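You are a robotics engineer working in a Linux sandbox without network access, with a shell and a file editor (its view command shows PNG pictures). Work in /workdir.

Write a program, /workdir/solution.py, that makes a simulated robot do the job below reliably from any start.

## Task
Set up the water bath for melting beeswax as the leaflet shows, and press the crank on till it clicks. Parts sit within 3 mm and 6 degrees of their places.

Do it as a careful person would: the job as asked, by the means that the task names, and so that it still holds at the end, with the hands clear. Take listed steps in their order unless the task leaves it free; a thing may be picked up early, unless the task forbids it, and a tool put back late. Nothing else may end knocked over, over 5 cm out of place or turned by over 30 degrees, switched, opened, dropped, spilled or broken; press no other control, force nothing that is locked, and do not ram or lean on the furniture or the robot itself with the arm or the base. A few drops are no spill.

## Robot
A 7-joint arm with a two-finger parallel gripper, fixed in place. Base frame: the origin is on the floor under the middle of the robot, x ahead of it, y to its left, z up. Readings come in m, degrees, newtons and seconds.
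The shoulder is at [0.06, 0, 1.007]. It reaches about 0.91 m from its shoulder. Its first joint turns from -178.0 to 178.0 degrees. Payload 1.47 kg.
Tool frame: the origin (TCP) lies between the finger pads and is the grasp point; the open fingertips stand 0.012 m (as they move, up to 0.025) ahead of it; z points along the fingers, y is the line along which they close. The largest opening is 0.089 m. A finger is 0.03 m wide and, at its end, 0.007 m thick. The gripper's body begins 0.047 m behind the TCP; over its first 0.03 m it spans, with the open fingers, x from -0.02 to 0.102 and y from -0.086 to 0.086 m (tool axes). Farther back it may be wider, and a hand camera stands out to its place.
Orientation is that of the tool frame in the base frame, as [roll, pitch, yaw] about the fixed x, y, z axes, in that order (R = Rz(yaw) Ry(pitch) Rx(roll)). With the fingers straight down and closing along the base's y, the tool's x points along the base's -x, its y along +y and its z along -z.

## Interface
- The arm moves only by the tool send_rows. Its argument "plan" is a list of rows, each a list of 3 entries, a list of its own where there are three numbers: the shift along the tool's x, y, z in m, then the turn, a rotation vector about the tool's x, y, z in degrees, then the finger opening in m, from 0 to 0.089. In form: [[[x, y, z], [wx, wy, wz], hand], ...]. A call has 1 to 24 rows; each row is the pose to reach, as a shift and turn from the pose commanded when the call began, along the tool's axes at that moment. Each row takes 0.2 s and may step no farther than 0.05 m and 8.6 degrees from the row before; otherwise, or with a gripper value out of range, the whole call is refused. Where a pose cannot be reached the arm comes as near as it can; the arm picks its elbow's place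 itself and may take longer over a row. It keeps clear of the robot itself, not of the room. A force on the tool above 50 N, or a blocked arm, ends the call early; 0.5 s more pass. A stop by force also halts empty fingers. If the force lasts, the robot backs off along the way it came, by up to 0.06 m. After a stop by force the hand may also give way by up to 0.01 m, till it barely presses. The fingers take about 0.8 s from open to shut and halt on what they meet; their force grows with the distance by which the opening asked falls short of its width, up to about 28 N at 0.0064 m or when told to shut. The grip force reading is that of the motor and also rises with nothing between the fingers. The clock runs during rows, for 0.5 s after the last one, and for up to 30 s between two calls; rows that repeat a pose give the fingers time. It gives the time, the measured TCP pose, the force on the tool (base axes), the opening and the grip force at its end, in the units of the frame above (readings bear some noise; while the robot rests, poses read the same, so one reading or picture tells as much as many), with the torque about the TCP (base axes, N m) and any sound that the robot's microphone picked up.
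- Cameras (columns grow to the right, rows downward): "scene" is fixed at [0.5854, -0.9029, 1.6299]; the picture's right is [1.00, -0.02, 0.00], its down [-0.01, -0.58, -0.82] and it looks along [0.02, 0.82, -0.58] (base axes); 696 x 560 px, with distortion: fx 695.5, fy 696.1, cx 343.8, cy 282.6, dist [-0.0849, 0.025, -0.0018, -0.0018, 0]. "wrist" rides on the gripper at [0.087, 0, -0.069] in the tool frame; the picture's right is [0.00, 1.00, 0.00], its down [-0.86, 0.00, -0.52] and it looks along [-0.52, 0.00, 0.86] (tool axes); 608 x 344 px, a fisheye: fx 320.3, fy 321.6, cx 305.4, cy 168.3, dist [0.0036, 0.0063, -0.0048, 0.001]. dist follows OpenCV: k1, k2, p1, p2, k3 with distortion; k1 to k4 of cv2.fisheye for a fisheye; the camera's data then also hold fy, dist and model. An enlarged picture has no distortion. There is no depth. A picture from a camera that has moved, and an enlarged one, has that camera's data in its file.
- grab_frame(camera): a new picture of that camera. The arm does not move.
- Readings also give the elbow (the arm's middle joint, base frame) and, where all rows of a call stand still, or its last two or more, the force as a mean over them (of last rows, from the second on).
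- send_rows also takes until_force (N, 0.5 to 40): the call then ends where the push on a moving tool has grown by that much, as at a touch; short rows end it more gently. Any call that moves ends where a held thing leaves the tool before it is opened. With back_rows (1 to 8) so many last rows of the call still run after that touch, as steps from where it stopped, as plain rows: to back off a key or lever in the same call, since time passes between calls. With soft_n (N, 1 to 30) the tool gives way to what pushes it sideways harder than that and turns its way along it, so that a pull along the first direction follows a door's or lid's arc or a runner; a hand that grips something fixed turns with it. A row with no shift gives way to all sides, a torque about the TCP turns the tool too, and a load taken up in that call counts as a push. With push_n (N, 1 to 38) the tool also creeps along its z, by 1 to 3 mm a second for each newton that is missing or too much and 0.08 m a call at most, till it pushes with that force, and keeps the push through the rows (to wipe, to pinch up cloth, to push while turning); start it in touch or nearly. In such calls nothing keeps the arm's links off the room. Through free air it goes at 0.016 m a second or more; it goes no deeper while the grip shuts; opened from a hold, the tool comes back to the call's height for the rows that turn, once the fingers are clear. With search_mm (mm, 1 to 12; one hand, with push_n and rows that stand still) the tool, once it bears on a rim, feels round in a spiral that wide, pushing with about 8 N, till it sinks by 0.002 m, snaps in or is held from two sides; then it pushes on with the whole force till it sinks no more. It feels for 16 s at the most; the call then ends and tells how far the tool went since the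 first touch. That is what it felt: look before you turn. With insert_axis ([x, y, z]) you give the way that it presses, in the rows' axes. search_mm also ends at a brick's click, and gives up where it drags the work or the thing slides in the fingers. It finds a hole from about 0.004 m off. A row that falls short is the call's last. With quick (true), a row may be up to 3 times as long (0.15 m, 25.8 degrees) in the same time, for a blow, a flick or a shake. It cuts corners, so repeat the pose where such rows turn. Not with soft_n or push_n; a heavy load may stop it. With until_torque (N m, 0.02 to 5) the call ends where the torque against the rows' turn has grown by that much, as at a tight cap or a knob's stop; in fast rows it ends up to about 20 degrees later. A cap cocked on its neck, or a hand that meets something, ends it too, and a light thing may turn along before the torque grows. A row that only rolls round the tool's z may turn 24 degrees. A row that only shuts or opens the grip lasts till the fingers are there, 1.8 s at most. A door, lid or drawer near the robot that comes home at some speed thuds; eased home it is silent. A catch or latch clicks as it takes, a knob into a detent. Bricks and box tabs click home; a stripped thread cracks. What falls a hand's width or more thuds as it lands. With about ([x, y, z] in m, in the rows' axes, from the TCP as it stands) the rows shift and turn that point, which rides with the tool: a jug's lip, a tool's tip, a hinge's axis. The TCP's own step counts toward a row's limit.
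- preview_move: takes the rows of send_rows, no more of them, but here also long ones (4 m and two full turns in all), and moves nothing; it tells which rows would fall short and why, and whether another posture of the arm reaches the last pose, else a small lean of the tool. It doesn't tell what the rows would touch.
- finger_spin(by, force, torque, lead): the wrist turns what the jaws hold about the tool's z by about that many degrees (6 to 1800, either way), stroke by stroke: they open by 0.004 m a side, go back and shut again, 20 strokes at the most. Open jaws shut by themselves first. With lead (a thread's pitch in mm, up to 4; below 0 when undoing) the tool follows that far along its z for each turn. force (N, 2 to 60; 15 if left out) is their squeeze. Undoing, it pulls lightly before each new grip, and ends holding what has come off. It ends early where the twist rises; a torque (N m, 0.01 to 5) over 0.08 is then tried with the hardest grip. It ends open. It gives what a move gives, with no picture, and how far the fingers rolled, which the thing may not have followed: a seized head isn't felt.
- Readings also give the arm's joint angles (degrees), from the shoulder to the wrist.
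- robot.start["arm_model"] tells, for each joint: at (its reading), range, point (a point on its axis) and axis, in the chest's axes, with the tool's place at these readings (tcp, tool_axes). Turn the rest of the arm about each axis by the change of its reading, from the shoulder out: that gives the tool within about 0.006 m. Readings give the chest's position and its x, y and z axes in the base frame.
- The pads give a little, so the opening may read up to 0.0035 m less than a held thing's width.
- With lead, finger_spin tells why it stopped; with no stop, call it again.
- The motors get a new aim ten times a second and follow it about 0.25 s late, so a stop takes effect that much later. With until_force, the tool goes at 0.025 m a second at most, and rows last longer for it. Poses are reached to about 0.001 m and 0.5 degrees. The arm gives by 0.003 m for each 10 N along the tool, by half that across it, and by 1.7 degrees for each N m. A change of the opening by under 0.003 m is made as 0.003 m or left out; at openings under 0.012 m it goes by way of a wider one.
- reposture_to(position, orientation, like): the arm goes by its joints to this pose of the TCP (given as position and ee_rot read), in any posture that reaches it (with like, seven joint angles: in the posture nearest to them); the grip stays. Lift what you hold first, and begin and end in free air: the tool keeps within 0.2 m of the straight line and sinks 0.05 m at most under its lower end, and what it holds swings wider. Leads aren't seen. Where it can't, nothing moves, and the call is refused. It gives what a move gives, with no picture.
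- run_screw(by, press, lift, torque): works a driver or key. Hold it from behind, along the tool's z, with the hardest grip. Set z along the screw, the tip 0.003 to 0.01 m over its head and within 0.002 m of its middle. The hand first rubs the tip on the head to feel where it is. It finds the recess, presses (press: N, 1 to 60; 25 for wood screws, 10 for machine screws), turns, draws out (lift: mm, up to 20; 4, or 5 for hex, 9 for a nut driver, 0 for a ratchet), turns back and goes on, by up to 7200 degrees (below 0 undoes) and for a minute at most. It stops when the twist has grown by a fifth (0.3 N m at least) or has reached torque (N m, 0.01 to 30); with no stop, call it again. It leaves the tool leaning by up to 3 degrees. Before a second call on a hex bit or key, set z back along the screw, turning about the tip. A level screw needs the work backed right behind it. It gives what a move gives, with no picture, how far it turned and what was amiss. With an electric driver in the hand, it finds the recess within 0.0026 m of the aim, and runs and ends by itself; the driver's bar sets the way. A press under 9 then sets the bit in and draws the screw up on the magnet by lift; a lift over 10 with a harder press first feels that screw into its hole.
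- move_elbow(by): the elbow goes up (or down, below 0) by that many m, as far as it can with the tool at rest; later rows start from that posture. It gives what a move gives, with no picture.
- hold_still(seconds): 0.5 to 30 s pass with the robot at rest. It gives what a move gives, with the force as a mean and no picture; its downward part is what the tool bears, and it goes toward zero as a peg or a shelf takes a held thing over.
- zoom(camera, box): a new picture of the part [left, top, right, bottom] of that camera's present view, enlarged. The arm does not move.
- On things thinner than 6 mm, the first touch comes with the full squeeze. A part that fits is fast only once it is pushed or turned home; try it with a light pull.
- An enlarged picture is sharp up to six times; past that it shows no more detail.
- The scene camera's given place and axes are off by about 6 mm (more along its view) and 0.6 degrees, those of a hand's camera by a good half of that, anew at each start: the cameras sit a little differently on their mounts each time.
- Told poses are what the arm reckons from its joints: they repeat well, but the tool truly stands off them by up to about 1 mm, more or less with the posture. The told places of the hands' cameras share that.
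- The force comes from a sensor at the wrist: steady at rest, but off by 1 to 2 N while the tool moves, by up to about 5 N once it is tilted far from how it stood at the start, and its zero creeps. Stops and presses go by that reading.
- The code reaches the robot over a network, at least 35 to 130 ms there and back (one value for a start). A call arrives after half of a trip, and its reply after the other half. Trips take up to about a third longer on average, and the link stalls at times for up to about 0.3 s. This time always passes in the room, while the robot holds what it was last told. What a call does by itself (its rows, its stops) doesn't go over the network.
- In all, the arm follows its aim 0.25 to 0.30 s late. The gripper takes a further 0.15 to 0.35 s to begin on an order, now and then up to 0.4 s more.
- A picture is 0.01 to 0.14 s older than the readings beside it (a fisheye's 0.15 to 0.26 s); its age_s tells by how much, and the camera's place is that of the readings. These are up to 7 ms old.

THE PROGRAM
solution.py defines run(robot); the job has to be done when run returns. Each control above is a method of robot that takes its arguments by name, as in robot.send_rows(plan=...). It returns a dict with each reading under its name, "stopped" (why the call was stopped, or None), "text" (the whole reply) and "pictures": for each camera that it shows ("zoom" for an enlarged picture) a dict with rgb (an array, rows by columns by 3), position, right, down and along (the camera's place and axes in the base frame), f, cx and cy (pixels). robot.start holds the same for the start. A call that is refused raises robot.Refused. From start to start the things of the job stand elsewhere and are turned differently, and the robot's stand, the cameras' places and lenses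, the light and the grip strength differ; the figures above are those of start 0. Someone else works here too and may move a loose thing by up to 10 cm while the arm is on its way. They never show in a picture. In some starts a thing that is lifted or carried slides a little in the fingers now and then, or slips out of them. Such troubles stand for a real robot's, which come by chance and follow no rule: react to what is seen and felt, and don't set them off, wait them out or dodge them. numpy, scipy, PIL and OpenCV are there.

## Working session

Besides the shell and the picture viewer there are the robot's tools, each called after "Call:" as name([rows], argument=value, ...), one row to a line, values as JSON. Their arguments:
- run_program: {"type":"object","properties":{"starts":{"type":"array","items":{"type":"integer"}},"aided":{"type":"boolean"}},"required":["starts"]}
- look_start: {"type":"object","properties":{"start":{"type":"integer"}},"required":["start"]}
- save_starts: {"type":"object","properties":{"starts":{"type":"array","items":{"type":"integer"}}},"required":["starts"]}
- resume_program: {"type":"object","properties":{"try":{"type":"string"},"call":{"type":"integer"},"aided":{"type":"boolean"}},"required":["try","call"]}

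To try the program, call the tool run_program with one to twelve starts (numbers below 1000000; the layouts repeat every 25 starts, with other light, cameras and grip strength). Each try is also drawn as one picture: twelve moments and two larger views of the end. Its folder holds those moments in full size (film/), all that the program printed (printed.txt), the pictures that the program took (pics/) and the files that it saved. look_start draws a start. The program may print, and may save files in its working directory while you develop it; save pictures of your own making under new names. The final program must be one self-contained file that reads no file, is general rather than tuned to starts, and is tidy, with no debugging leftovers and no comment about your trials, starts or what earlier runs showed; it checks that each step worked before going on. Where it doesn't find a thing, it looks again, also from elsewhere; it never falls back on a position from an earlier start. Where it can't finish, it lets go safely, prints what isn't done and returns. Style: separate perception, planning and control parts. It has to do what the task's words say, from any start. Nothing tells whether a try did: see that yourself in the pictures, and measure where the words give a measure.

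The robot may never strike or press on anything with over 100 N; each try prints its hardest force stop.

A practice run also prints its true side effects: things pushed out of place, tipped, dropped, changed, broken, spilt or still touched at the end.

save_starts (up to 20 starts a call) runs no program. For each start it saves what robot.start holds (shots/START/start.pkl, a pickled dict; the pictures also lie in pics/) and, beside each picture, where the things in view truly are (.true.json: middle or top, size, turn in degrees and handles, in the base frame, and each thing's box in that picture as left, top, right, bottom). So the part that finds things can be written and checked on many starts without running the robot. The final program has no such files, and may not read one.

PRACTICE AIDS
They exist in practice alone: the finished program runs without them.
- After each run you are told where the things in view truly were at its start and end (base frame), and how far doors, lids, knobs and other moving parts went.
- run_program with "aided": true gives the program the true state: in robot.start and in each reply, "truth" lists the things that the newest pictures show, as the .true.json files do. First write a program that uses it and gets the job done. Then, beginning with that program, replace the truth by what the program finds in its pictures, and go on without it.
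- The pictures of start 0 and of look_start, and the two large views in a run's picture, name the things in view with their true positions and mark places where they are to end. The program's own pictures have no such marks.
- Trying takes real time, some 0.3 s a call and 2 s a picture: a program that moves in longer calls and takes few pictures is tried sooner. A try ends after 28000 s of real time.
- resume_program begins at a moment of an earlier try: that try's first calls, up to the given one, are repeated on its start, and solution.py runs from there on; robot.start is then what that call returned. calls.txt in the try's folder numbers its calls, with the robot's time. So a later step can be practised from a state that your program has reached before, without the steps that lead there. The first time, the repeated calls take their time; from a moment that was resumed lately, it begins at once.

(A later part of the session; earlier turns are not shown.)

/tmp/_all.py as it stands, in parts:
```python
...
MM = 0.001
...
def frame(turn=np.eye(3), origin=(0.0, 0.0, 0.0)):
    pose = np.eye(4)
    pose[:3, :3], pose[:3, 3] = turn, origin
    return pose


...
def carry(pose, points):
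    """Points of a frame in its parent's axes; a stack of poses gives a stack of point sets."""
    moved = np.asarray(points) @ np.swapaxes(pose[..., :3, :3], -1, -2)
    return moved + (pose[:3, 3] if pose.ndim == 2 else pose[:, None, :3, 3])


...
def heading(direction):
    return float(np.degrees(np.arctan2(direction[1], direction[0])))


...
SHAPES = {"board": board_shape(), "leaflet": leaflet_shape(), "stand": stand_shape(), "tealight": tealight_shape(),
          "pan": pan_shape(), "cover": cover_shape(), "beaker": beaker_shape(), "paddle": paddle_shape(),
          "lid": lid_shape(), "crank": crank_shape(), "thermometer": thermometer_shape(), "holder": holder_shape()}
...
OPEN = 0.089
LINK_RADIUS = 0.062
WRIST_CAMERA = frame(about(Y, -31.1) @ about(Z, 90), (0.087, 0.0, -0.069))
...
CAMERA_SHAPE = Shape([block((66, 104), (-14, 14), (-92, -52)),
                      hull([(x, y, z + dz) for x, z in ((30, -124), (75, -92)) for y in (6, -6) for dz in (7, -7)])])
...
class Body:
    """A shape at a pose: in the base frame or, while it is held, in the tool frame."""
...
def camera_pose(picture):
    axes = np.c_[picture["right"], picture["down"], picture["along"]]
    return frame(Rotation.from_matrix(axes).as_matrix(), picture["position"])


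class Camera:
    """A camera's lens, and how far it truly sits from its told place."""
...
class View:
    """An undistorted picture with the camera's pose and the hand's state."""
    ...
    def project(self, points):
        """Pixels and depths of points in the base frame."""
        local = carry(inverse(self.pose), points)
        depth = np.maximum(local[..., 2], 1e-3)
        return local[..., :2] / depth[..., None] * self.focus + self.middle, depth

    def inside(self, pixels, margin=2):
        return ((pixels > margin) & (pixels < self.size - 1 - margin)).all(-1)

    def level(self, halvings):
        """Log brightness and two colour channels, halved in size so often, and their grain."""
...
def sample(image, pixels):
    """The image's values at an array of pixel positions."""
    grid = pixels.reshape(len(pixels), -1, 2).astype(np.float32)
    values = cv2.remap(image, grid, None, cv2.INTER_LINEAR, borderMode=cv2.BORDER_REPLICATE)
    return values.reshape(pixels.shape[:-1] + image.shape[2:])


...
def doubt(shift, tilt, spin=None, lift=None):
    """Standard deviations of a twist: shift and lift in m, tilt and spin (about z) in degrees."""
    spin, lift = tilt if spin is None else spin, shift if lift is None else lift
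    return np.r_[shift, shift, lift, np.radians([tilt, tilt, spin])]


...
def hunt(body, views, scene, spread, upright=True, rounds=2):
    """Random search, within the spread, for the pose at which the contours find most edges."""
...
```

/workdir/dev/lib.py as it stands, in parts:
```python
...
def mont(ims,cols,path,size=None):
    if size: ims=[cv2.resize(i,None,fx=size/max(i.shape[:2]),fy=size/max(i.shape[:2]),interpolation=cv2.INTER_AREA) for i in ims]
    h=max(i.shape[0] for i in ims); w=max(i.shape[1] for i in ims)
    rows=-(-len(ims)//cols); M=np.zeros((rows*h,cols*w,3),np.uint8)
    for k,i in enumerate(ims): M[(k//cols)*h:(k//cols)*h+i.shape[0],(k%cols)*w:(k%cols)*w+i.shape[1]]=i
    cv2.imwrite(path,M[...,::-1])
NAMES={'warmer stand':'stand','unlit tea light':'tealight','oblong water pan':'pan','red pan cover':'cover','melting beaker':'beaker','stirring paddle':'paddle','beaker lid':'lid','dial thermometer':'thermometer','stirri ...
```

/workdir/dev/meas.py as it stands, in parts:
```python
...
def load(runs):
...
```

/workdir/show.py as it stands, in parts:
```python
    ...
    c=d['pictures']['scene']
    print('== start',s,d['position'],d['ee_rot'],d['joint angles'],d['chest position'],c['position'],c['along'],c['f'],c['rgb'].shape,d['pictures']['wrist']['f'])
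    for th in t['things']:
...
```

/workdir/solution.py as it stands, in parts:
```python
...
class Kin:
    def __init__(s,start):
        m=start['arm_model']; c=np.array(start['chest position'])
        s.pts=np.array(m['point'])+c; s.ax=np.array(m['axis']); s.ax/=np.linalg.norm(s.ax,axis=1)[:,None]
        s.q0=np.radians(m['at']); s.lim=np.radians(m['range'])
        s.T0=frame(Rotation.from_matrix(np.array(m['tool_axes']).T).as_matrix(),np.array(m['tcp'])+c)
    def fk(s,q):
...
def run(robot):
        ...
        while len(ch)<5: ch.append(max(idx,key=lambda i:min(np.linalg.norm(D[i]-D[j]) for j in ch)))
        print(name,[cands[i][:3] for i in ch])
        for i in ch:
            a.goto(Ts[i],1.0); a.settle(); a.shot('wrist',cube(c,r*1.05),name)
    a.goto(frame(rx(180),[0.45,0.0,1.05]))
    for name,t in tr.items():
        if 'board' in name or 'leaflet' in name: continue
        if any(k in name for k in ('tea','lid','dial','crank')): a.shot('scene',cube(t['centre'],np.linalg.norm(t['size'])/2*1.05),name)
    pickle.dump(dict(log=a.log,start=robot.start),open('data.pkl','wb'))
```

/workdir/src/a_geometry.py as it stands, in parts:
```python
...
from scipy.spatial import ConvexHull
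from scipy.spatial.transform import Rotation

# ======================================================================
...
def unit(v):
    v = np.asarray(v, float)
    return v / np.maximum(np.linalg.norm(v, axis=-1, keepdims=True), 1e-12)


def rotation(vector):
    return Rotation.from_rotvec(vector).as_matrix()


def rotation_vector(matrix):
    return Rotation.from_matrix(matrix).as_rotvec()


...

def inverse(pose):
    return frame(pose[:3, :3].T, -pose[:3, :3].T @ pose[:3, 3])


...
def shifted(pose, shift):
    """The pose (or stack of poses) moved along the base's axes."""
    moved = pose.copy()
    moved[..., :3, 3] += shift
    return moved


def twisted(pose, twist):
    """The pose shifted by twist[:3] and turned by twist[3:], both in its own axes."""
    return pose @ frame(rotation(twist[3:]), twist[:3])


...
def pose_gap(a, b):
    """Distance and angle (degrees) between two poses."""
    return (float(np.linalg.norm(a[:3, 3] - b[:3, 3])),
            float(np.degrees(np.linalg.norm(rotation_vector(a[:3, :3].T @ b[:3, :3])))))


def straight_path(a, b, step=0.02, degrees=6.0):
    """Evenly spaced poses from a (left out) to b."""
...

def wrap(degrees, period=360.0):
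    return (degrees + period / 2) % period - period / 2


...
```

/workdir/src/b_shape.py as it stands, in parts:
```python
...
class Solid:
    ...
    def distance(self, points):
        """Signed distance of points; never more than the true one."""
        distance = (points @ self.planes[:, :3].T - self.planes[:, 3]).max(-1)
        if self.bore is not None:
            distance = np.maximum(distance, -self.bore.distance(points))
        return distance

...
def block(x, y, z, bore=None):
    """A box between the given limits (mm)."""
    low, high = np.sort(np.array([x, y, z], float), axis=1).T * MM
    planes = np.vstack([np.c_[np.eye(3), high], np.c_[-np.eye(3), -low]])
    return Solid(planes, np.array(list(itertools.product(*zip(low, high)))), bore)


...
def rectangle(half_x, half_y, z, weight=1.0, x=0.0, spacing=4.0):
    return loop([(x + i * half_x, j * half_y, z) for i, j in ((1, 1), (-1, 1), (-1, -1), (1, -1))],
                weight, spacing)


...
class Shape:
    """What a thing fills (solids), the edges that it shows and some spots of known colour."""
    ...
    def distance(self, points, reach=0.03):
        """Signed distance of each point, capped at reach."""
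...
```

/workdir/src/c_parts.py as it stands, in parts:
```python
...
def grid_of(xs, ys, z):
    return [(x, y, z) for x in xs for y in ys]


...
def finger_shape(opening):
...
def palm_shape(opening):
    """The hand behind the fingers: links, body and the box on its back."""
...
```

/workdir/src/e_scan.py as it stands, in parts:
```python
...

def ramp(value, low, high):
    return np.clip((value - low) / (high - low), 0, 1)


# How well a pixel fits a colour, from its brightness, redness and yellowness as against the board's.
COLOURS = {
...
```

```bash
cd /workdir && cat >> src/e_scan.py <<'E'


TABLE_HEIGHT = 0.74


def find_board(view):
    """The board, or None: the oblong that is yellower inside than outside all along its rim."""
    rim = rectangle(330, 160, 10, spacing=45.0)
    outward = 0.016 * np.cross(rim[:, 3:6], Z)
    places = np.array([(x, y, TABLE_HEIGHT) for x in np.arange(0.1, 0.95, 0.012) for y in np.arange(-0.8, 0.8, 0.012)
                       if 0.35 < np.hypot(x, y) < 0.95], np.float32)
    yellow, best = np.ascontiguousarray(view.level(1)[0][..., 2]), (0.0, None)
    for turn in (about(Z, degrees) for degrees in range(0, 180, 3)):
        inner, outer = (sample(yellow, view.project(places[:, None] + (rim[:, :3] + shift) @ turn.T)[0] / 2)
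                        for shift in (-outward, outward))
        alike = np.abs(inner - np.median(inner, axis=1, keepdims=True)) < 0.05
        shares = (ramp(inner - outer, 0.015, 0.05) * alike).mean(1)
        if shares.max() > best[0]:
            best = shares.max(), frame(turn, places[shares.argmax()])
    share, pose = best
    if share < 0.3:
        return None
    if pose[:3, 1] @ pose[:3, 3] < 0:
        pose = pose @ frame(about(Z, 180))
    board = Body("board", SHAPES["board"], pose)
    hunt(board, [view], [], doubt(0.008, 0.2, 1.5, 0.003))
    print(share)
    return board


def board_colour(board, views):
    """The board's colour as the camera of these views sees it."""
    spots = carry(board.pose, np.array(grid_of(range(-300, 301, 20), range(-140, 141, 20), 10)) * MM)
    pixels = [(view, view.project(spots)[0]) for view in views]
    return np.median(np.vstack([sample(view.level(1)[0], at / 2)[view.inside(at)] for view, at in pixels]), axis=0)
E
cat > dev/t6.py <<'E'
exec(open('/workdir/dev/lib.py').read())
import json
def undist(p):
    K=np.array([[p['f'],0,p['cx']],[0,p['fy'],p['cy']],[0,0,1]]); K2=K.copy(); K2[1,1]=K[0,0]
    q=dict(p); q['rgb']=cv2.undistort(p['rgb'],K,np.array(p['dist']),None,K2); return q
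ims=[]
for s in list(range(13))+list(range(25,38)):
    st=pickle.load(open(f'/workdir/shots/{s}/start.pkl','rb'))
    t={NAMES.get(x['name']):x for x in json.load(open(f'/workdir/shots/{s}/pics/000_scene.true.json'))['things']}
    cam=Camera('scene',st['pictures']['scene'],doubt(0.008,0.7))
    tool=frame(Rotation.from_euler('xyz',st['ee_rot'],degrees=True).as_matrix(),st['position'])
    v=View(undist(st['pictures']['scene']),cam,tool,0.089)
    t0=time.time()
    b=find_board(v)
    print('  ',s,'%.1fs'%(time.time()-t0),b.centre,'%.1f'%heading(b.pose[:3,0]),t.get('board',{}).get('centre'),board_colour(b,[v]))
E
python3 dev/t6.py | paste - -
```

```text
0.7416862	   0 1.9s [0.6069 0.1661 0.7492] -44.7 [0.616, 0.177, 0.745] [5.2221 0.0398 0.0826]
0.9257748	   1 1.9s [0.6798 0.1778 0.737 ] -44.9 None [5.1493 0.0078 0.0404]
0.8398786	   2 1.8s [ 0.5958 -0.3901  0.7388] -90.5 None [5.279  0.0163 0.0513]
0.8142121	   3 2.0s [0.6163 0.1181 0.7499] -45.2 None [5.1596 0.0451 0.09  ]
0.8292852	   4 2.1s [ 0.521  -0.417   0.7414] -89.8 None [5.2396 0.0259 0.0565]
0.7153045	   5 2.0s [ 0.4546 -0.3238  0.7409] -89.8 [0.461, -0.31, 0.745] [5.1209 0.0247 0.0645]
0.8354165	   6 2.0s [0.6849 0.1819 0.7376] -46.5 None [ 5.3298 -0.01    0.0442]
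0.64747304	   7 2.0s [ 0.4576 -0.3176  0.7481] -89.5 [0.461, -0.31, 0.745] [5.2132 0.0393 0.0408]
0.67936206	   8 2.1s [ 0.5708 -0.4162  0.7404] -90.2 None [5.2282 0.0221 0.0651]
0.82847095	   9 2.0s [0.6552 0.2244 0.7408] -46.9 [0.643, 0.223, 0.745] [ 5.1573 -0.0323  0.0015]
0.73254097	   10 1.9s [0.6563 0.2244 0.7515] -45.7 None [ 5.1296 -0.0035  0.0452]
0.6821745	   11 1.8s [0.4225 0.4631 0.7428] 0.3 [0.41, 0.461, 0.745] [5.1238 0.0429 0.0899]
0.861445	   12 1.9s [0.6381 0.2174 0.7488] -44.7 [0.651, 0.213, 0.745] [5.1746 0.0261 0.0779]
0.72734356	   25 1.9s [0.6141 0.1773 0.7434] -44.8 None [5.3366 0.0798 0.1181]
0.8096412	   26 1.9s [0.6605 0.1819 0.7477] -44.8 None [5.2099 0.0615 0.1261]
0.8014727	   27 1.8s [ 0.6234 -0.417   0.7461] -90.6 None [5.2055 0.0291 0.0771]
0.81158966	   28 2.0s [0.6252 0.1053 0.7472] -44.8 [0.616, 0.107, 0.745] [5.2453 0.0108 0.0374]
0.83154607	   29 2.0s [ 0.4995 -0.4053  0.7459] -90.0 [0.511, -0.41, 0.745] [5.0678 0.0249 0.1145]
0.64648515	   30 2.0s [ 0.4745 -0.3089  0.7476] -90.4 [0.461, -0.31, 0.745] [5.1597 0.0608 0.0922]
0.7861784	   31 2.2s [0.683  0.1608 0.7437] -46.1 None [5.2369 0.048  0.0669]
0.6904762	   32 2.1s [ 0.4613 -0.299   0.7422] -89.9 None [5.2374 0.0211 0.056 ]
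0.6869699	   33 1.9s [ 0.5581 -0.4109  0.7497] -90.2 [0.561, -0.41, 0.745] [5.0036 0.0134 0.0499]
0.7679	   34 2.0s [0.6234 0.2272 0.7459] -46.4 [0.643, 0.223, 0.745] [5.1478 0.0709 0.0827]
0.8460828	   35 1.9s [0.6661 0.2236 0.737 ] -45.1 [0.651, 0.213, 0.745] [5.2184 0.0715 0.1043]
0.7207751	   36 2.2s [0.4148 0.4409 0.7442] 0.1 [0.41, 0.461, 0.745] [5.0398 0.0224 0.0594]
0.8361782	   37 2.0s [0.6606 0.2166 0.7443] -45.4 [0.651, 0.213, 0.745] [ 5.1596 -0.0552 -0.0022]
```

```bash
cd /workdir && sed -i '/^    print(share)$/d' src/e_scan.py && python3 - <<'E'
exec(open('/workdir/dev/lib.py').read())
import json
for s in range(13):
    t={}
    for f in glob.glob(f'/workdir/shots/{s}/pics/*.true.json')+glob.glob(f'/workdir/shots/{s+25}/pics/*.true.json'):
        t.update({NAMES.get(x['name']):x for x in json.load(open(f))['things']})
    print(s,' '.join(f"{n[:5]}:{t[n]['yaw']:.0f}/{t[n]['tilt']}" for n in ('stand','tealight','beaker','paddle','lid','crank','thermometer','holder') if n in t))
print(t['crank'],t['thermometer'])
E
ls runs/002_start0/pics runs/004_start0/pics | head -40
```

```text
0 stand:-91/0 teali:-45/0 beake:-174/0 paddl:-45/0 lid:40/0 crank:52/90 therm:116/90
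1 stand:-45/0 teali:-45/0 beake:159/0 paddl:-63/0 lid:-45/0 crank:84/90 therm:-79/64
2 stand:-7/0 teali:-90/0 beake:-86/0 paddl:-5/0 lid:-150/0 crank:80/65 therm:-44/90
3 stand:-139/0 teali:-27/0 beake:-38/0 paddl:-56/0 lid:-37/23 crank:94/91 therm:-124/90
4 stand:-107/0 teali:-90/0 beake:-19/0 paddl:-86/0 lid:171/21 crank:-80/90 therm:-4/90 holde:-90/0
5 stand:-163/0 teali:-90/0 beake:-146/0 paddl:-26/0 lid:-169/0 crank:102/90 therm:144/74 holde:-90/0
6 stand:-50/0 teali:81/0 beake:22/0 paddl:137/0 lid:18/0 crank:-46/0 therm:10/90
7 stand:88/0 teali:138/0 beake:89/0 paddl:97/0 lid:11/0 crank:-50/90 therm:175/90 holde:-90/0
8 stand:-113/0 teali:1/0 beake:-72/0 paddl:77/0 lid:-136/22 crank:92/67 therm:-143/90 holde:-90/0
9 stand:-46/0 teali:-46/0 beake:-46/0 paddl:-46/0 lid:107/0 crank:35/90 therm:-2/90 holde:-46/0
10 stand:-144/0 teali:-45/0 beake:94/0 paddl:-7/0 lid:120/21 crank:73/90 therm:-69/90
11 stand:17/0 teali:0/0 beake:43/0 paddl:88/0 lid:-101/21 crank:0/90 therm:87/90 holde:0/0
12 stand:-140/0 teali:-45/0 beake:172/0 paddl:-157/0 lid:-34/0 crank:-177/76 therm:145/90
{'name': 'stirring crank', 'centre': [0.641, 0.012, 0.761], 'size': [0.058, 0.022, 0.029], 'yaw': -177.0, 'tilt': 76, 'foot_top_z': [0.741, 0.781], 'box': [346, 419, 394, 446]} {'name': 'dial thermometer', 'centre': [0.845, 0.002, 0.768], 'size': [0.035, 0.035, 0.066], 'yaw': 145.0, 'tilt': 90, 'foot_top_z': [0.75, 0.785], 'box': [517, 438, 564, 480]}
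runs/002_start0/pics:
000_scene.json
000_scene.png
000_wrist.json
000_wrist.png
001_zoom.json
001_zoom.png
002_zoom.json
002_zoom.png
003_zoom.json
003_zoom.png
004_zoom.json
004_zoom.png
005_zoom.json
005_zoom.png
006_zoom.json
006_zoom.png
007_zoom.json
007_zoom.png
008_zoom.json
008_zoom.png

runs/004_start0/pics:
000_scene.json
000_scene.png
000_wrist.json
000_wrist.png
003_zoom.json
003_zoom.png
004_zoom.json
004_zoom.png
005_zoom.json
005_zoom.png
006_zoom.json
006_zoom.png
007_zoom.json
007_zoom.png
008_wrist.json
008_wrist.png
014_zoom.json
```

```bash
cd /workdir && python3 - <<'E'
exec(open('/workdir/dev/lib.py').read())
fs=sorted(glob.glob('runs/004_start0/pics/*zoom.png'))+sorted(glob.glob('runs/005_start0/pics/*zoom.png'))
print(fs)
ims=[cv2.imread(f)[...,::-1] for f in fs]
mont(ims[:24],6,'pics/a.png',250)
E
```

```text
['runs/004_start0/pics/003_zoom.png', 'runs/004_start0/pics/004_zoom.png', 'runs/004_start0/pics/005_zoom.png', 'runs/004_start0/pics/006_zoom.png', 'runs/004_start0/pics/007_zoom.png', 'runs/004_start0/pics/014_zoom.png']
```

View /workdir/pics/a.png

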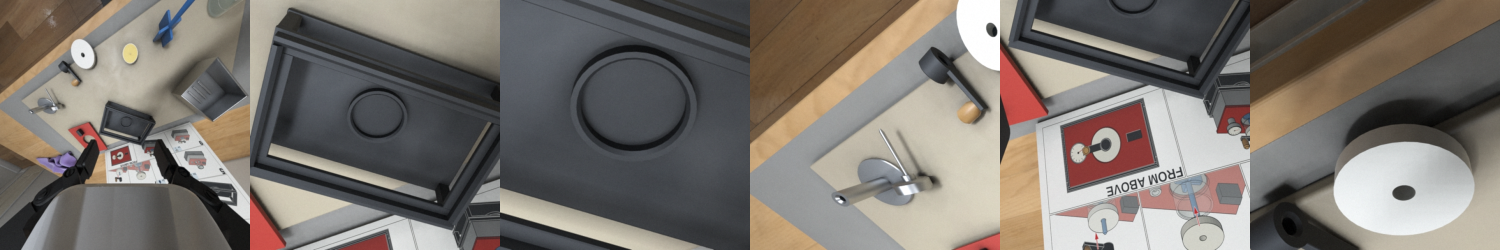

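```bash
cd /workdir && cat > src/g_plan.py <<'E'
# ======================================================================
# Planning: reach, room and routes
# ======================================================================

class Kinematics:
    """The arm with its elbow straight up, kept well inside its joints' ranges."""

    LOW = np.radians([-170, -100, 0, 39, -125, -5, -166])
    HIGH = np.radians([170, 110, 0, 172, 125, 168, 166])

    def __init__(self, start):
        model, chest = start["arm_model"], frame(np.transpose(start["chest axes"]), start["chest position"])
        self.points, self.axes = carry(chest, model["point"]), unit(model["axis"] @ chest[:3, :3].T)
        self.tool = chest @ frame(rotation(rotation_vector(np.transpose(model["tool_axes"]))), model["tcp"])
        self.given, self.shoulder = np.radians(model["at"]), self.points[1]

    def forward(self, angles):
        """Tool poses, joint axes and points on these axes, for rows of joint angles."""
        turn, shift = np.tile(np.eye(3), (len(angles), 1, 1)), np.zeros((len(angles), 3))
        axes, points = [], []
        for axis, point, change in zip(self.axes, self.points, (angles - self.given).T):
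            axes.append(turn @ axis)
            points.append(turn @ point + shift)
            turn = turn @ rotation(change[:, None] * axis)
            shift = points[-1] - turn @ point
        return frames(turn, shift) @ self.tool, np.stack(axes, 1), np.stack(points, 1)

    def solve(self, tools):
        """Joint angles for a stack of tool poses, and which of the poses they reach."""
        offset = tools[:, :3, 3] - 0.2 * tools[:, :3, 2] - self.shoulder
        outward = unit(offset * [1, 1, 0])
        swing = np.arctan2(outward[:, 1], outward[:, 0])
        roll = np.arctan2((tools[:, :3, 1] * outward).sum(1), (tools[:, :3, 0] * outward).sum(1))
        angles = np.tile(np.radians([0.0, 10, 0, 95, 0, 65, 0]), (len(tools), 1))
        angles[:, 0], angles[:, 6] = swing, -roll
        todo, reached = np.arange(len(tools)), np.zeros(len(tools), bool)
        for _ in range(20):
            poses, axes, points = self.forward(angles[todo])
            miss = np.c_[tools[todo, :3, 3] - poses[:, :3, 3],
                         0.25 * rotation_vector(tools[todo, :3, :3] @ np.swapaxes(poses[:, :3, :3], 1, 2))]
            reached[todo] = np.linalg.norm(miss, axis=1) < 0.0007
            rates = np.concatenate([np.cross(axes, poses[:, None, :3, 3] - points), 0.25 * axes], 2)
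            rates[:, 2] = 0
            step = (rates @ np.linalg.solve(np.swapaxes(rates, 1, 2) @ rates + 1e-4 * np.eye(6), miss[..., None]))[..., 0]
            step /= np.maximum(1, np.abs(step).max(1, keepdims=True) / 0.5)
            angles[todo] = (angles[todo] + step).clip(self.LOW, self.HIGH)
            todo = todo[~reached[todo]]
            if not len(todo):
                break
        return angles, reached

    def strain(self, tools):
        """How awkward each pose is for the arm; infinite where it is out of reach."""
        angles, reached = self.solve(tools)
        elbow, twist, bend, roll = np.degrees(angles[:, 3:]).T
        strain = (ramp(-elbow, -62, -39) ** 2 + ramp(abs(twist), 30, 125) ** 2 + ramp(-bend, -35, 5) ** 2
                  + 0.15 * ramp(abs(roll), 0, 166) + 0.6 * ramp(abs(roll), 135, 166))
        return np.where(reached, strain, np.inf)

    def links(self, angles):
        """Middles of spheres that fill the arm from the shoulder to the hand."""
        tools, _, points = self.forward(angles)
        knots = [points[:, 1], points[:, 3], points[:, 4], carry(tools, [[0, 0, -0.25]])[:, 0], points[:, 6]]
        return np.stack([a + (b - a) * share for a, b, count in zip(knots, knots[1:], (5, 7, 1, 2))
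                         for share in np.arange(1, count + 1) / count], 1)


@functools.lru_cache(maxsize=None)
def hand_probe(opening, spacing=0.004):
    """Points on the hand's skin, each with the extra room that it should keep."""
    fingers = finger_shape(opening).skin(spacing)
    rest = np.vstack([palm_shape(opening).skin(2.5 * spacing), CAMERA_SHAPE.skin(2.5 * spacing)])
    return np.vstack([np.c_[fingers, np.zeros(len(fingers))], np.c_[rest, np.full(len(rest), 0.004)]])


def probe_for(opening, load=None):
    probe = hand_probe(round(opening, 3))
    if load is None:
        return probe
    skin = carry(load.pose, load.shape.skin(max(0.003, load.shape.radius / 14)))
    return np.vstack([probe, np.c_[skin, np.zeros(len(skin))]])


def clearance(tools, probe, bodies, table, reach=0.03):
    """For each tool pose, the least room between the probe and the table or a body, capped at reach."""
    points = carry(tools.astype(np.float32), probe[:, :3].astype(np.float32)).reshape(-1, 3)
    room, (x, y, z) = points[:, 2] - table, np.ascontiguousarray(points.T)
    for body in bodies:
        corners = carry(body.pose, body.shape.corners)
        low, high = corners.min(0) - reach, corners.max(0) + reach
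        near = np.flatnonzero((z < high[2]) & (x > low[0]) & (x < high[0]) & (y > low[1]) & (y < high[1]))
        if len(near):
            room[near] = np.minimum(room[near], body.shape.distance(carry(inverse(body.pose), points[near]), reach))
    return (np.minimum(room, reach).reshape(len(tools), -1) - probe[:, 3]).min(1)


class Router:
    """Finds ways for the hand between the things on the table."""

    MARGIN = 0.02

    def __init__(self, kinematics, world):
        self.kinematics, self.world = kinematics, world

    def room(self, tools, probe, without=()):
        return clearance(tools, probe, self.world.standing(without), self.world.table)

    def arm_is_clear(self, tools):
        """Whether the arm reaches each pose with its links off the things."""
        angles, reached = self.kinematics.solve(tools)
        links = self.kinematics.links(angles)
        room = clearance(frames(np.eye(3), links.reshape(-1, 3)), np.zeros((1, 4)), self.world.standing(),
                         self.world.table, 0.1)
        return reached & (room.reshape(len(tools), -1).min(1) > LINK_RADIUS + 0.01)

    def route(self, start, goal, probe):
        """A free path between two poses that rises no higher than it has to, or None."""
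        ends = np.array([start, goal])
        room_at_ends = self.room(ends, probe)
        for pull in (0.0, 0.04, 0.08, 0.13, 0.19):
            path = self._sweep(start, goal, pull)
            length = np.r_[0, np.cumsum(step_lengths(path, 1.0, 500.0))]
            need = np.minimum(self.MARGIN, np.minimum(room_at_ends[0] + 0.4 * length,
                                                      room_at_ends[1] + 0.4 * (length[-1] - length)) - 0.001)
            path = self._lifted(path, length, need, probe)
            if path is not None:
                path = np.concatenate([[start], straight_path(start, path[0]), path[1:], straight_path(path[-1], goal)])
                if self.arm_is_clear(path[2:]).all() and self.room(path, probe).min() >= need.min() - 0.001:
                    return path
        return None

    def _sweep(self, start, goal, pull):
        """Draws in towards the shoulder, crosses while turning the way that the last joint allows, and goes out."""
        first, last = (shifted(pose, pull * unit((self.kinematics.shoulder - pose[:3, 3]) * [1, 1, 0]))
                       for pose in (start, goal))
        change = np.degrees(np.diff(self.kinematics.solve(np.array([first, last]))[0], axis=0)[0])
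        spin = change[0] - change[6]
        spin += wrap(heading(last[:3, 1]) - heading(first[:3, 1]) - spin)
        lean = rotation_vector(first[:3, :3].T @ about(Z, -spin) @ last[:3, :3])
        count = int(max(np.linalg.norm(last[:3, 3] - first[:3, 3]) / 0.02, abs(spin) / 7, np.linalg.norm(lean) / 0.1)) + 1
        shares = np.arange(1, count + 1)[:, None] / count
        crossing = frames(about(Z, spin * shares) @ first[:3, :3] @ rotation(lean * shares),
                          first[:3, 3] + (last[:3, 3] - first[:3, 3]) * shares)
        if not pull:
            return np.concatenate([[start], crossing])
        return np.concatenate([[start], straight_path(start, first), crossing, straight_path(last, goal)])

    def _lifted(self, path, length, need, probe):
        """The path raised wherever it lacks room, or None if that doesn't help."""
        lifts, tight = np.zeros(len(path)), np.arange(len(path))
        for _ in range(16):
            tight = tight[self.room(shifted(path[tight], lifts[tight, None] * Z), probe) < need[tight]]
            if not len(tight):
                apart = (np.abs(length[:, None] - length) - 0.03).clip(0, None)
                return shifted(path, (lifts - 1.2 * apart).max(1)[:, None] * Z)
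            lifts[tight] += 0.015
        return None

    def viewpoint(self, target, distance, look, roll, opening=OPEN):
        """A tool pose from which the wrist camera sees the target about along `look`.

        roll is the wished angle (degrees) of the camera round the hand, from the side away from the shoulder."""
        aims = [about(Z, azimuth) @ about(Y, 180 - tilt) @ about(Z, spin)
                for tilt in (4, 15, 26, 37, 48, 59) for azimuth in range(0, 360, 20) for spin in range(0, 360, 20)]
        aims = np.array(aims)
        tools = frames(aims @ about(X, -8), target - distance * aims[:, :, 2]) @ inverse(WRIST_CAMERA)
        outward = heading(target - self.kinematics.shoulder)
        rolls = wrap(np.degrees(np.arctan2(tools[:, 1, 0], tools[:, 0, 0])) - outward)
        cost = np.arccos((aims[:, :, 2] @ unit(look)).clip(-1, 1)) * 4 + np.abs(rolls - roll) / 60
        cost += 5 * ramp(tools[:, 2, 2], -0.8, -0.3)
        cost += self.kinematics.strain(tools)
        for index in np.argsort(cost)[:np.isfinite(cost).sum()]:
            tool = tools[index:index + 1]
            if self.room(tool, probe_for(opening))[0] > self.MARGIN and self.arm_is_clear(tool)[0]:
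                return tool[0]
        return None
E
python3 - <<'E'
s=open('/workdir/src/a_geometry.py').read()
s=s.replace('''def inverse(pose):''','''def frames(turns, origins):
    """A stack of poses; either argument may be one for all."""
    poses = np.tile(np.eye(4), np.broadcast_shapes(np.shape(turns)[:-2], np.shape(origins)[:-1]) + (1, 1))
    poses[:, :3, :3], poses[:, :3, 3] = turns, origins
    return poses


def inverse(pose):''')
s=s.replace('''def wrap(''','''def step_lengths(path, step, degrees):
    """The path's steps, counted in the given distance or angle, whichever makes more."""
    turns = rotation_vector(np.swapaxes(path[:-1, :3, :3], 1, 2) @ path[1:, :3, :3])
    return np.maximum(np.linalg.norm(np.diff(path[:, :3, 3], axis=0), axis=1) / step,
                      np.degrees(np.linalg.norm(turns, axis=1)) / degrees)


def paced(path, step, degrees):
    """Poses along the path (its start left out) that are no farther apart than given, with a gentle start and end."""
    progress = np.r_[0, np.cumsum(step_lengths(path, step, degrees) + 1e-6)]
    count = int(np.ceil(progress[-1])) + (2 if progress[-1] > 2 else 0)
    pace = np.minimum(3, np.minimum(np.arange(count), np.arange(count)[::-1]) + 1)
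    marks = np.minimum(np.cumsum(pace) / pace.sum(), 1) * progress[-1]
    turns = Slerp(progress, Rotation.from_matrix(path[:, :3, :3]))(marks).as_matrix()
    return frames(turns, np.transpose([np.interp(marks, progress, axis) for axis in path[:, :3, 3].T]))


def ramp(value, low, high):
    return np.clip((value - low) / (high - low), 0, 1)


def wrap(''')
s=s.replace("import Rotation\n","import Rotation, Slerp\n")
open('/workdir/src/a_geometry.py','w').write(s)
s=open('/workdir/src/e_scan.py').read()
s=s.replace('''def ramp(value, low, high):
    return np.clip((value - low) / (high - low), 0, 1)


''','')
open('/workdir/src/e_scan.py','w').write(s)
E
cat > src/i_arm.py <<'E'
# ======================================================================
# Control: moving the arm and taking pictures
# ======================================================================

class Trouble(Exception):
    """A step went wrong; it may be tried again."""


class Arm:
    """Moves the tool along poses in the base frame and keeps the newest readings."""

    def __init__(self, robot):
        self.robot, self.reading, self.opening = robot, robot.start, OPEN

    @property
    def tool(self):
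        turn = Rotation.from_euler("xyz", self.reading["ee_rot"], degrees=True).as_matrix()
        return frame(turn, self.reading["position"])

    @property
    def width(self):
        return self.reading["gripper_width"]

    def send(self, poses, **options):
        """One call of rows; returns whether it ran to its end."""
        steps = inverse(self.tool) @ np.asarray(poses)
        turns = np.degrees(rotation_vector(steps[:, :3, :3]))
        plan = [[shift.tolist(), turn.tolist(), float(self.opening)] for shift, turn in zip(steps[:, :3, 3], turns)]
        self.reading = self.robot.send_rows(plan=plan, **options)
        return not self.reading["stopped"] and "out of reach" not in self.reading["text"]

    def follow(self, path, step=0.035, degrees=7.5, **options):
        """Goes along the path; returns whether its end was reached."""
        path = list(path)
        poses = paced(np.array([self.tool] + path), step, degrees)
        for chunk in np.array_split(poses, -(-len(poses) // 24)):
            if not self.send(chunk, **options):
                return False
        return True

    def set_opening(self, opening):
        self.opening = float(np.clip(opening, 0, OPEN))
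        self.send([self.tool] * 2)

    def rest(self, seconds=0.7):
        self.reading = self.robot.hold_still(seconds=seconds)

    def reposture(self, tool, angles):
        orientation = Rotation.from_matrix(tool[:3, :3]).as_euler("xyz", degrees=True)
        self.reading = self.robot.reposture_to(position=tool[:3, 3].tolist(), orientation=orientation.tolist(),
                                               like=np.degrees(angles).tolist())


class Eyes:
    """Takes enlarged pictures of places in the base frame."""

    def __init__(self, arm, kinematics):
        self.arm, self.kinematics, pictures = arm, kinematics, arm.robot.start["pictures"]
        self.wrist = Camera("wrist", pictures["wrist"], doubt(0.004, 0.4))
        self.scene = Camera("scene", pictures["scene"], doubt(0.008, 0.7))
        self.scene_pose = camera_pose(pictures["scene"])

    def look(self, camera, centre=None, radius=0.0):
        """A view of the ball round the centre, or of all that the camera sees; None if it is out of sight."""
        box = np.r_[0, 0, camera.size]
        if centre is not None:
            pose = twisted(self.arm.tool @ WRIST_CAMERA if camera is self.wrist else self.scene_pose, camera.error)
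            local = carry(inverse(pose), centre)
            rim = camera.pixels(local + radius * np.array([X, -X, Y, -Y]))
            box = np.r_[rim.min(0), rim.max(0)].clip(0, np.tile(camera.size, 2))
            if local[2] < 0.03 or (box[2:] - box[:2]).min() < 16:
                return None
        picture = self.arm.robot.zoom(camera=camera.name, box=[int(edge) for edge in box])["pictures"]["zoom"]
        links = self.kinematics.links(np.radians([self.arm.reading["joint angles"]]))[0]
        return View(picture, camera, self.arm.tool, self.arm.width, links if camera is self.scene else links[:0])
E
cat > dev/survey_only.py <<'E'
import pickle
class W0:
    def __init__(s): s.bodies={}; s.table=TABLE_HEIGHT
    def standing(s,without=()): return [b for b in s.bodies.values() if b.name not in without]
def run(robot):
    arm=Arm(robot); kin=Kinematics(robot.start); eyes=Eyes(arm,kin); w=W0(); router=Router(kin,w)
    log=[]
    def keep(v):
        if v is not None: log.append(v)
        return v
    v=keep(eyes.look(eyes.scene)); board=find_board(v)
    w.bodies['board']=board
    w.bodies['leaflet']=Body('leaflet',SHAPES['leaflet'],board.pose@frame(origin=(0,0.18,0)))
    w.bodies['clutter']=Body('clutter',Shape([block((-400,400),(-220,220),(0,130))]),board.pose)
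    stations=[(0.23,-0.1,(0.3,0.1),-40),(0.23,0.07,(-0.1,0.3),20),(0,0.06,(0.25,0.25),70),(0,-0.11,(-0.3,0.0),0),(-0.23,-0.1,(0.1,-0.1),-70),(-0.23,0.07,(-0.25,0.25),-10)]
    for i,(x,y,lean,roll) in enumerate(stations):
        target=carry(board.pose,[x,y,0.02])
        tool=router.viewpoint(target,0.34,board.pose[:3,:3]@[*lean,-1],roll)
        if i==0:
            first=shifted(tool,0.06*Z+0.1*unit((kin.shoulder-tool[:3,3])*[1,1,0]))
            arm.reposture(first,kin.solve(first[None])[0][0])
        path=router.route(arm.tool,tool,probe_for(OPEN))
        ok=arm.follow(path[1:]); arm.rest()
        print(i,ok,len(path),arm.reading['t'],np.round(arm.reading['joint angles']),np.round(np.degrees(kin.solve(tool[None])[0][0])),np.round(pose_gap(arm.tool,tool),4))
        keep(eyes.look(eyes.wrist,target,0.19))
        if i in (0,3): keep(eyes.look(eyes.wrist,arm.tool[:3,3],0.06))
        for tx in {0:(-0.24,0),4:(0.24,),5:(0,)}.get(i,()):
            keep(eyes.look(eyes.scene,carry(board.pose,[tx,-0.01,0.03]),0.23))
    for v in log: v._levels={}; v._oriented=None
    pickle.dump(dict(views=[dict(v.__dict__,camera=v.camera.name) for v in log],start=robot.start,board=board.pose),open('data.pkl','wb'))
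E
cat > build.sh <<'E'
#!/bin/bash
# usage: build.sh [extra files]
cd /workdir
python3 - "$@" <<'P'
import sys,glob
parts=[open(f).read().strip('\n') for f in sorted(glob.glob('src/*.py'))+sys.argv[1:]]
open('solution.py','w').write('\n\n\n'.join(parts)+'\n')
P
python3 -m py_compile solution.py && wc -l solution.py
E
chmod +x build.sh && ./build.sh dev/survey_only.py && python3 - <<'E'
exec(open('/workdir/dev/lib.py').read())
st=pickle.load(open(f'/workdir/shots/0/start.pkl','rb'))
k=Kinematics(st)
rng=np.random.default_rng(0)
q=rng.uniform(np.radians([-60,-20,0,45,-60,20,-160]),np.radians([60,50,0,140,60,120,160]),(4000,7))
T=k.forward(q)[0]; m=T[:,2,2]<-0.45; T=T[m]; q=q[m]
t0=time.time(); a,ok=k.solve(T); print(len(T),time.time()-t0,ok.mean(),(np.abs(a-q).max(1)<0.05).mean())
print(np.degrees(q[~ok][:8]).round())
E
```

```text
1247 solution.py
2989 0.04585671424865723 0.9892940782870525 0.9892940782870525
[[  21.   26.    0.  101.  -46.   87. -158.]
 [ -56.   37.    0.  108.   48.   45.  158.]
 [ -55.   11.    0.  111.  -60.   39. -158.]
 [   9.   47.    0.  107.   57.   63.  146.]
 [  36.   38.    0.  120.  -53.   30. -148.]
 [   7.   13.    0.  124.   39.   68.  153.]
 [  52.   25.    0.  123.   39.   85.  153.]
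 [  21.    6.    0.  131.   54.   55.  149.]]
```

Call:
run_program(starts=[0])

```text
start 0: the program ran to its end; ended at 31 s after 26 calls; force stops 0; side effects: none; picture: runs/008_start0/film.png
truly, at the start (base frame, m): warmer stand middle [0.688, 0.211, 0.778], turned -91.0 degrees; unlit tea light middle [0.492, 0.153, 0.758], turned -45.0 degrees; oblong water pan middle [0.503, 0.402, 0.778], turned -102.0 degrees; red pan cover middle [0.832, 0.084, 0.766], turned 40.0 degrees; melting beaker middle [0.342, 0.3, 0.793], turned -174.0 degrees; stirring paddle middle [0.432, 0.213, 0.806], turned -45.0 degrees; beaker lid middle [0.535, 0.04, 0.758], turned 40.0 degrees; dial thermometer middle [0.683, -0.05, 0.768], turned 116.0 degrees; stirring crank middle [0.593, 0.003, 0.76], turned 52.0 degrees; beige prep board middle [0.616, 0.177, 0.745], turned -45.0 degrees
truly, at the end (base frame, m): warmer stand middle [0.688, 0.211, 0.778], turned -91.0 degrees; unlit tea light middle [0.492, 0.153, 0.758], turned -45.0 degrees; oblong water pan middle [0.503, 0.402, 0.778], turned -102.0 degrees; red pan cover middle [0.832, 0.084, 0.766], turned 40.0 degrees; melting beaker middle [0.342, 0.3, 0.793], turned -174.0 degrees; stirring paddle middle [0.432, 0.213, 0.806], turned -45.0 degrees; beaker lid middle [0.535, 0.04, 0.758], turned 40.0 degrees; dial thermometer middle [0.683, -0.05, 0.768], turned 116.0 degrees; stirring crank middle [0.593, 0.003, 0.76], turned 52.0 degrees; beige prep board middle [0.616, 0.177, 0.745], turned -45.0 degrees; water bath leaflet middle [0.821, 0.382, 0.873], turned -45.0 degrees
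0 True 9 7.9 [  6.  -0.  -0. 124. -45.  37.  90.] [  6.   0.   0. 124. -45.  37.  90.] [0.0013 0.3128]
1 True 15 12.8 [-26.  27.  22.  91.  27.  41. -53.] [ -8.  26.   0.  90.  40.  45. -61.] [0.0008 0.3842]
2 True 16 17.0 [-24.   3.  35. 117.  27.  45. -99.] [  11.    2.    0.  117.   29.   46. -100.] [0.0015 0.3926]
3 True 15 21.8 [-30. -11.  28. 125.  23.  56. -22.] [ -0. -10.   0. 125.  16.  54. -16.] [0.0007 0.2623]
4 True 20 26.6 [-14. -35.  65. 128.   6.  66.  74.] [ 63. -12.   0. 127. -27.  72. 102.] [0.0017 0.3995]
5 True 12 31.1 [ 18. -13.  16. 138.  30.  29. -16.] [ 34. -13.   0. 138.  24.  27. -11.] [0.0007 0.2902]
```

```bash
cd /workdir && python3 - <<'E'
s=open('dev/survey_only.py').read()
s=s.replace("""        print(i,ok,len(path)""","""        q=np.round(arm.reading['joint angles']); t0=arm.reading['t']; T0=arm.tool
        if abs(q[2])>25:
            arm.reading=robot.move_elbow(by=0.3); arm.rest()
            if robot.start['position'][0]>0.42: print('elbow',q,np.round(arm.reading['joint angles']),round(arm.reading['t']-t0,1),pose_gap(T0,arm.tool))
        if not ok: print(i,ok,len(path)""")
s=s.replace("keep(eyes.look(eyes.wrist,target,0.19))","keep(eyes.look(eyes.wrist,target,0.19))")
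open('dev/survey_only.py','w').write(s)
E
./build.sh dev/survey_only.py
```

```text
1251 solution.py
```

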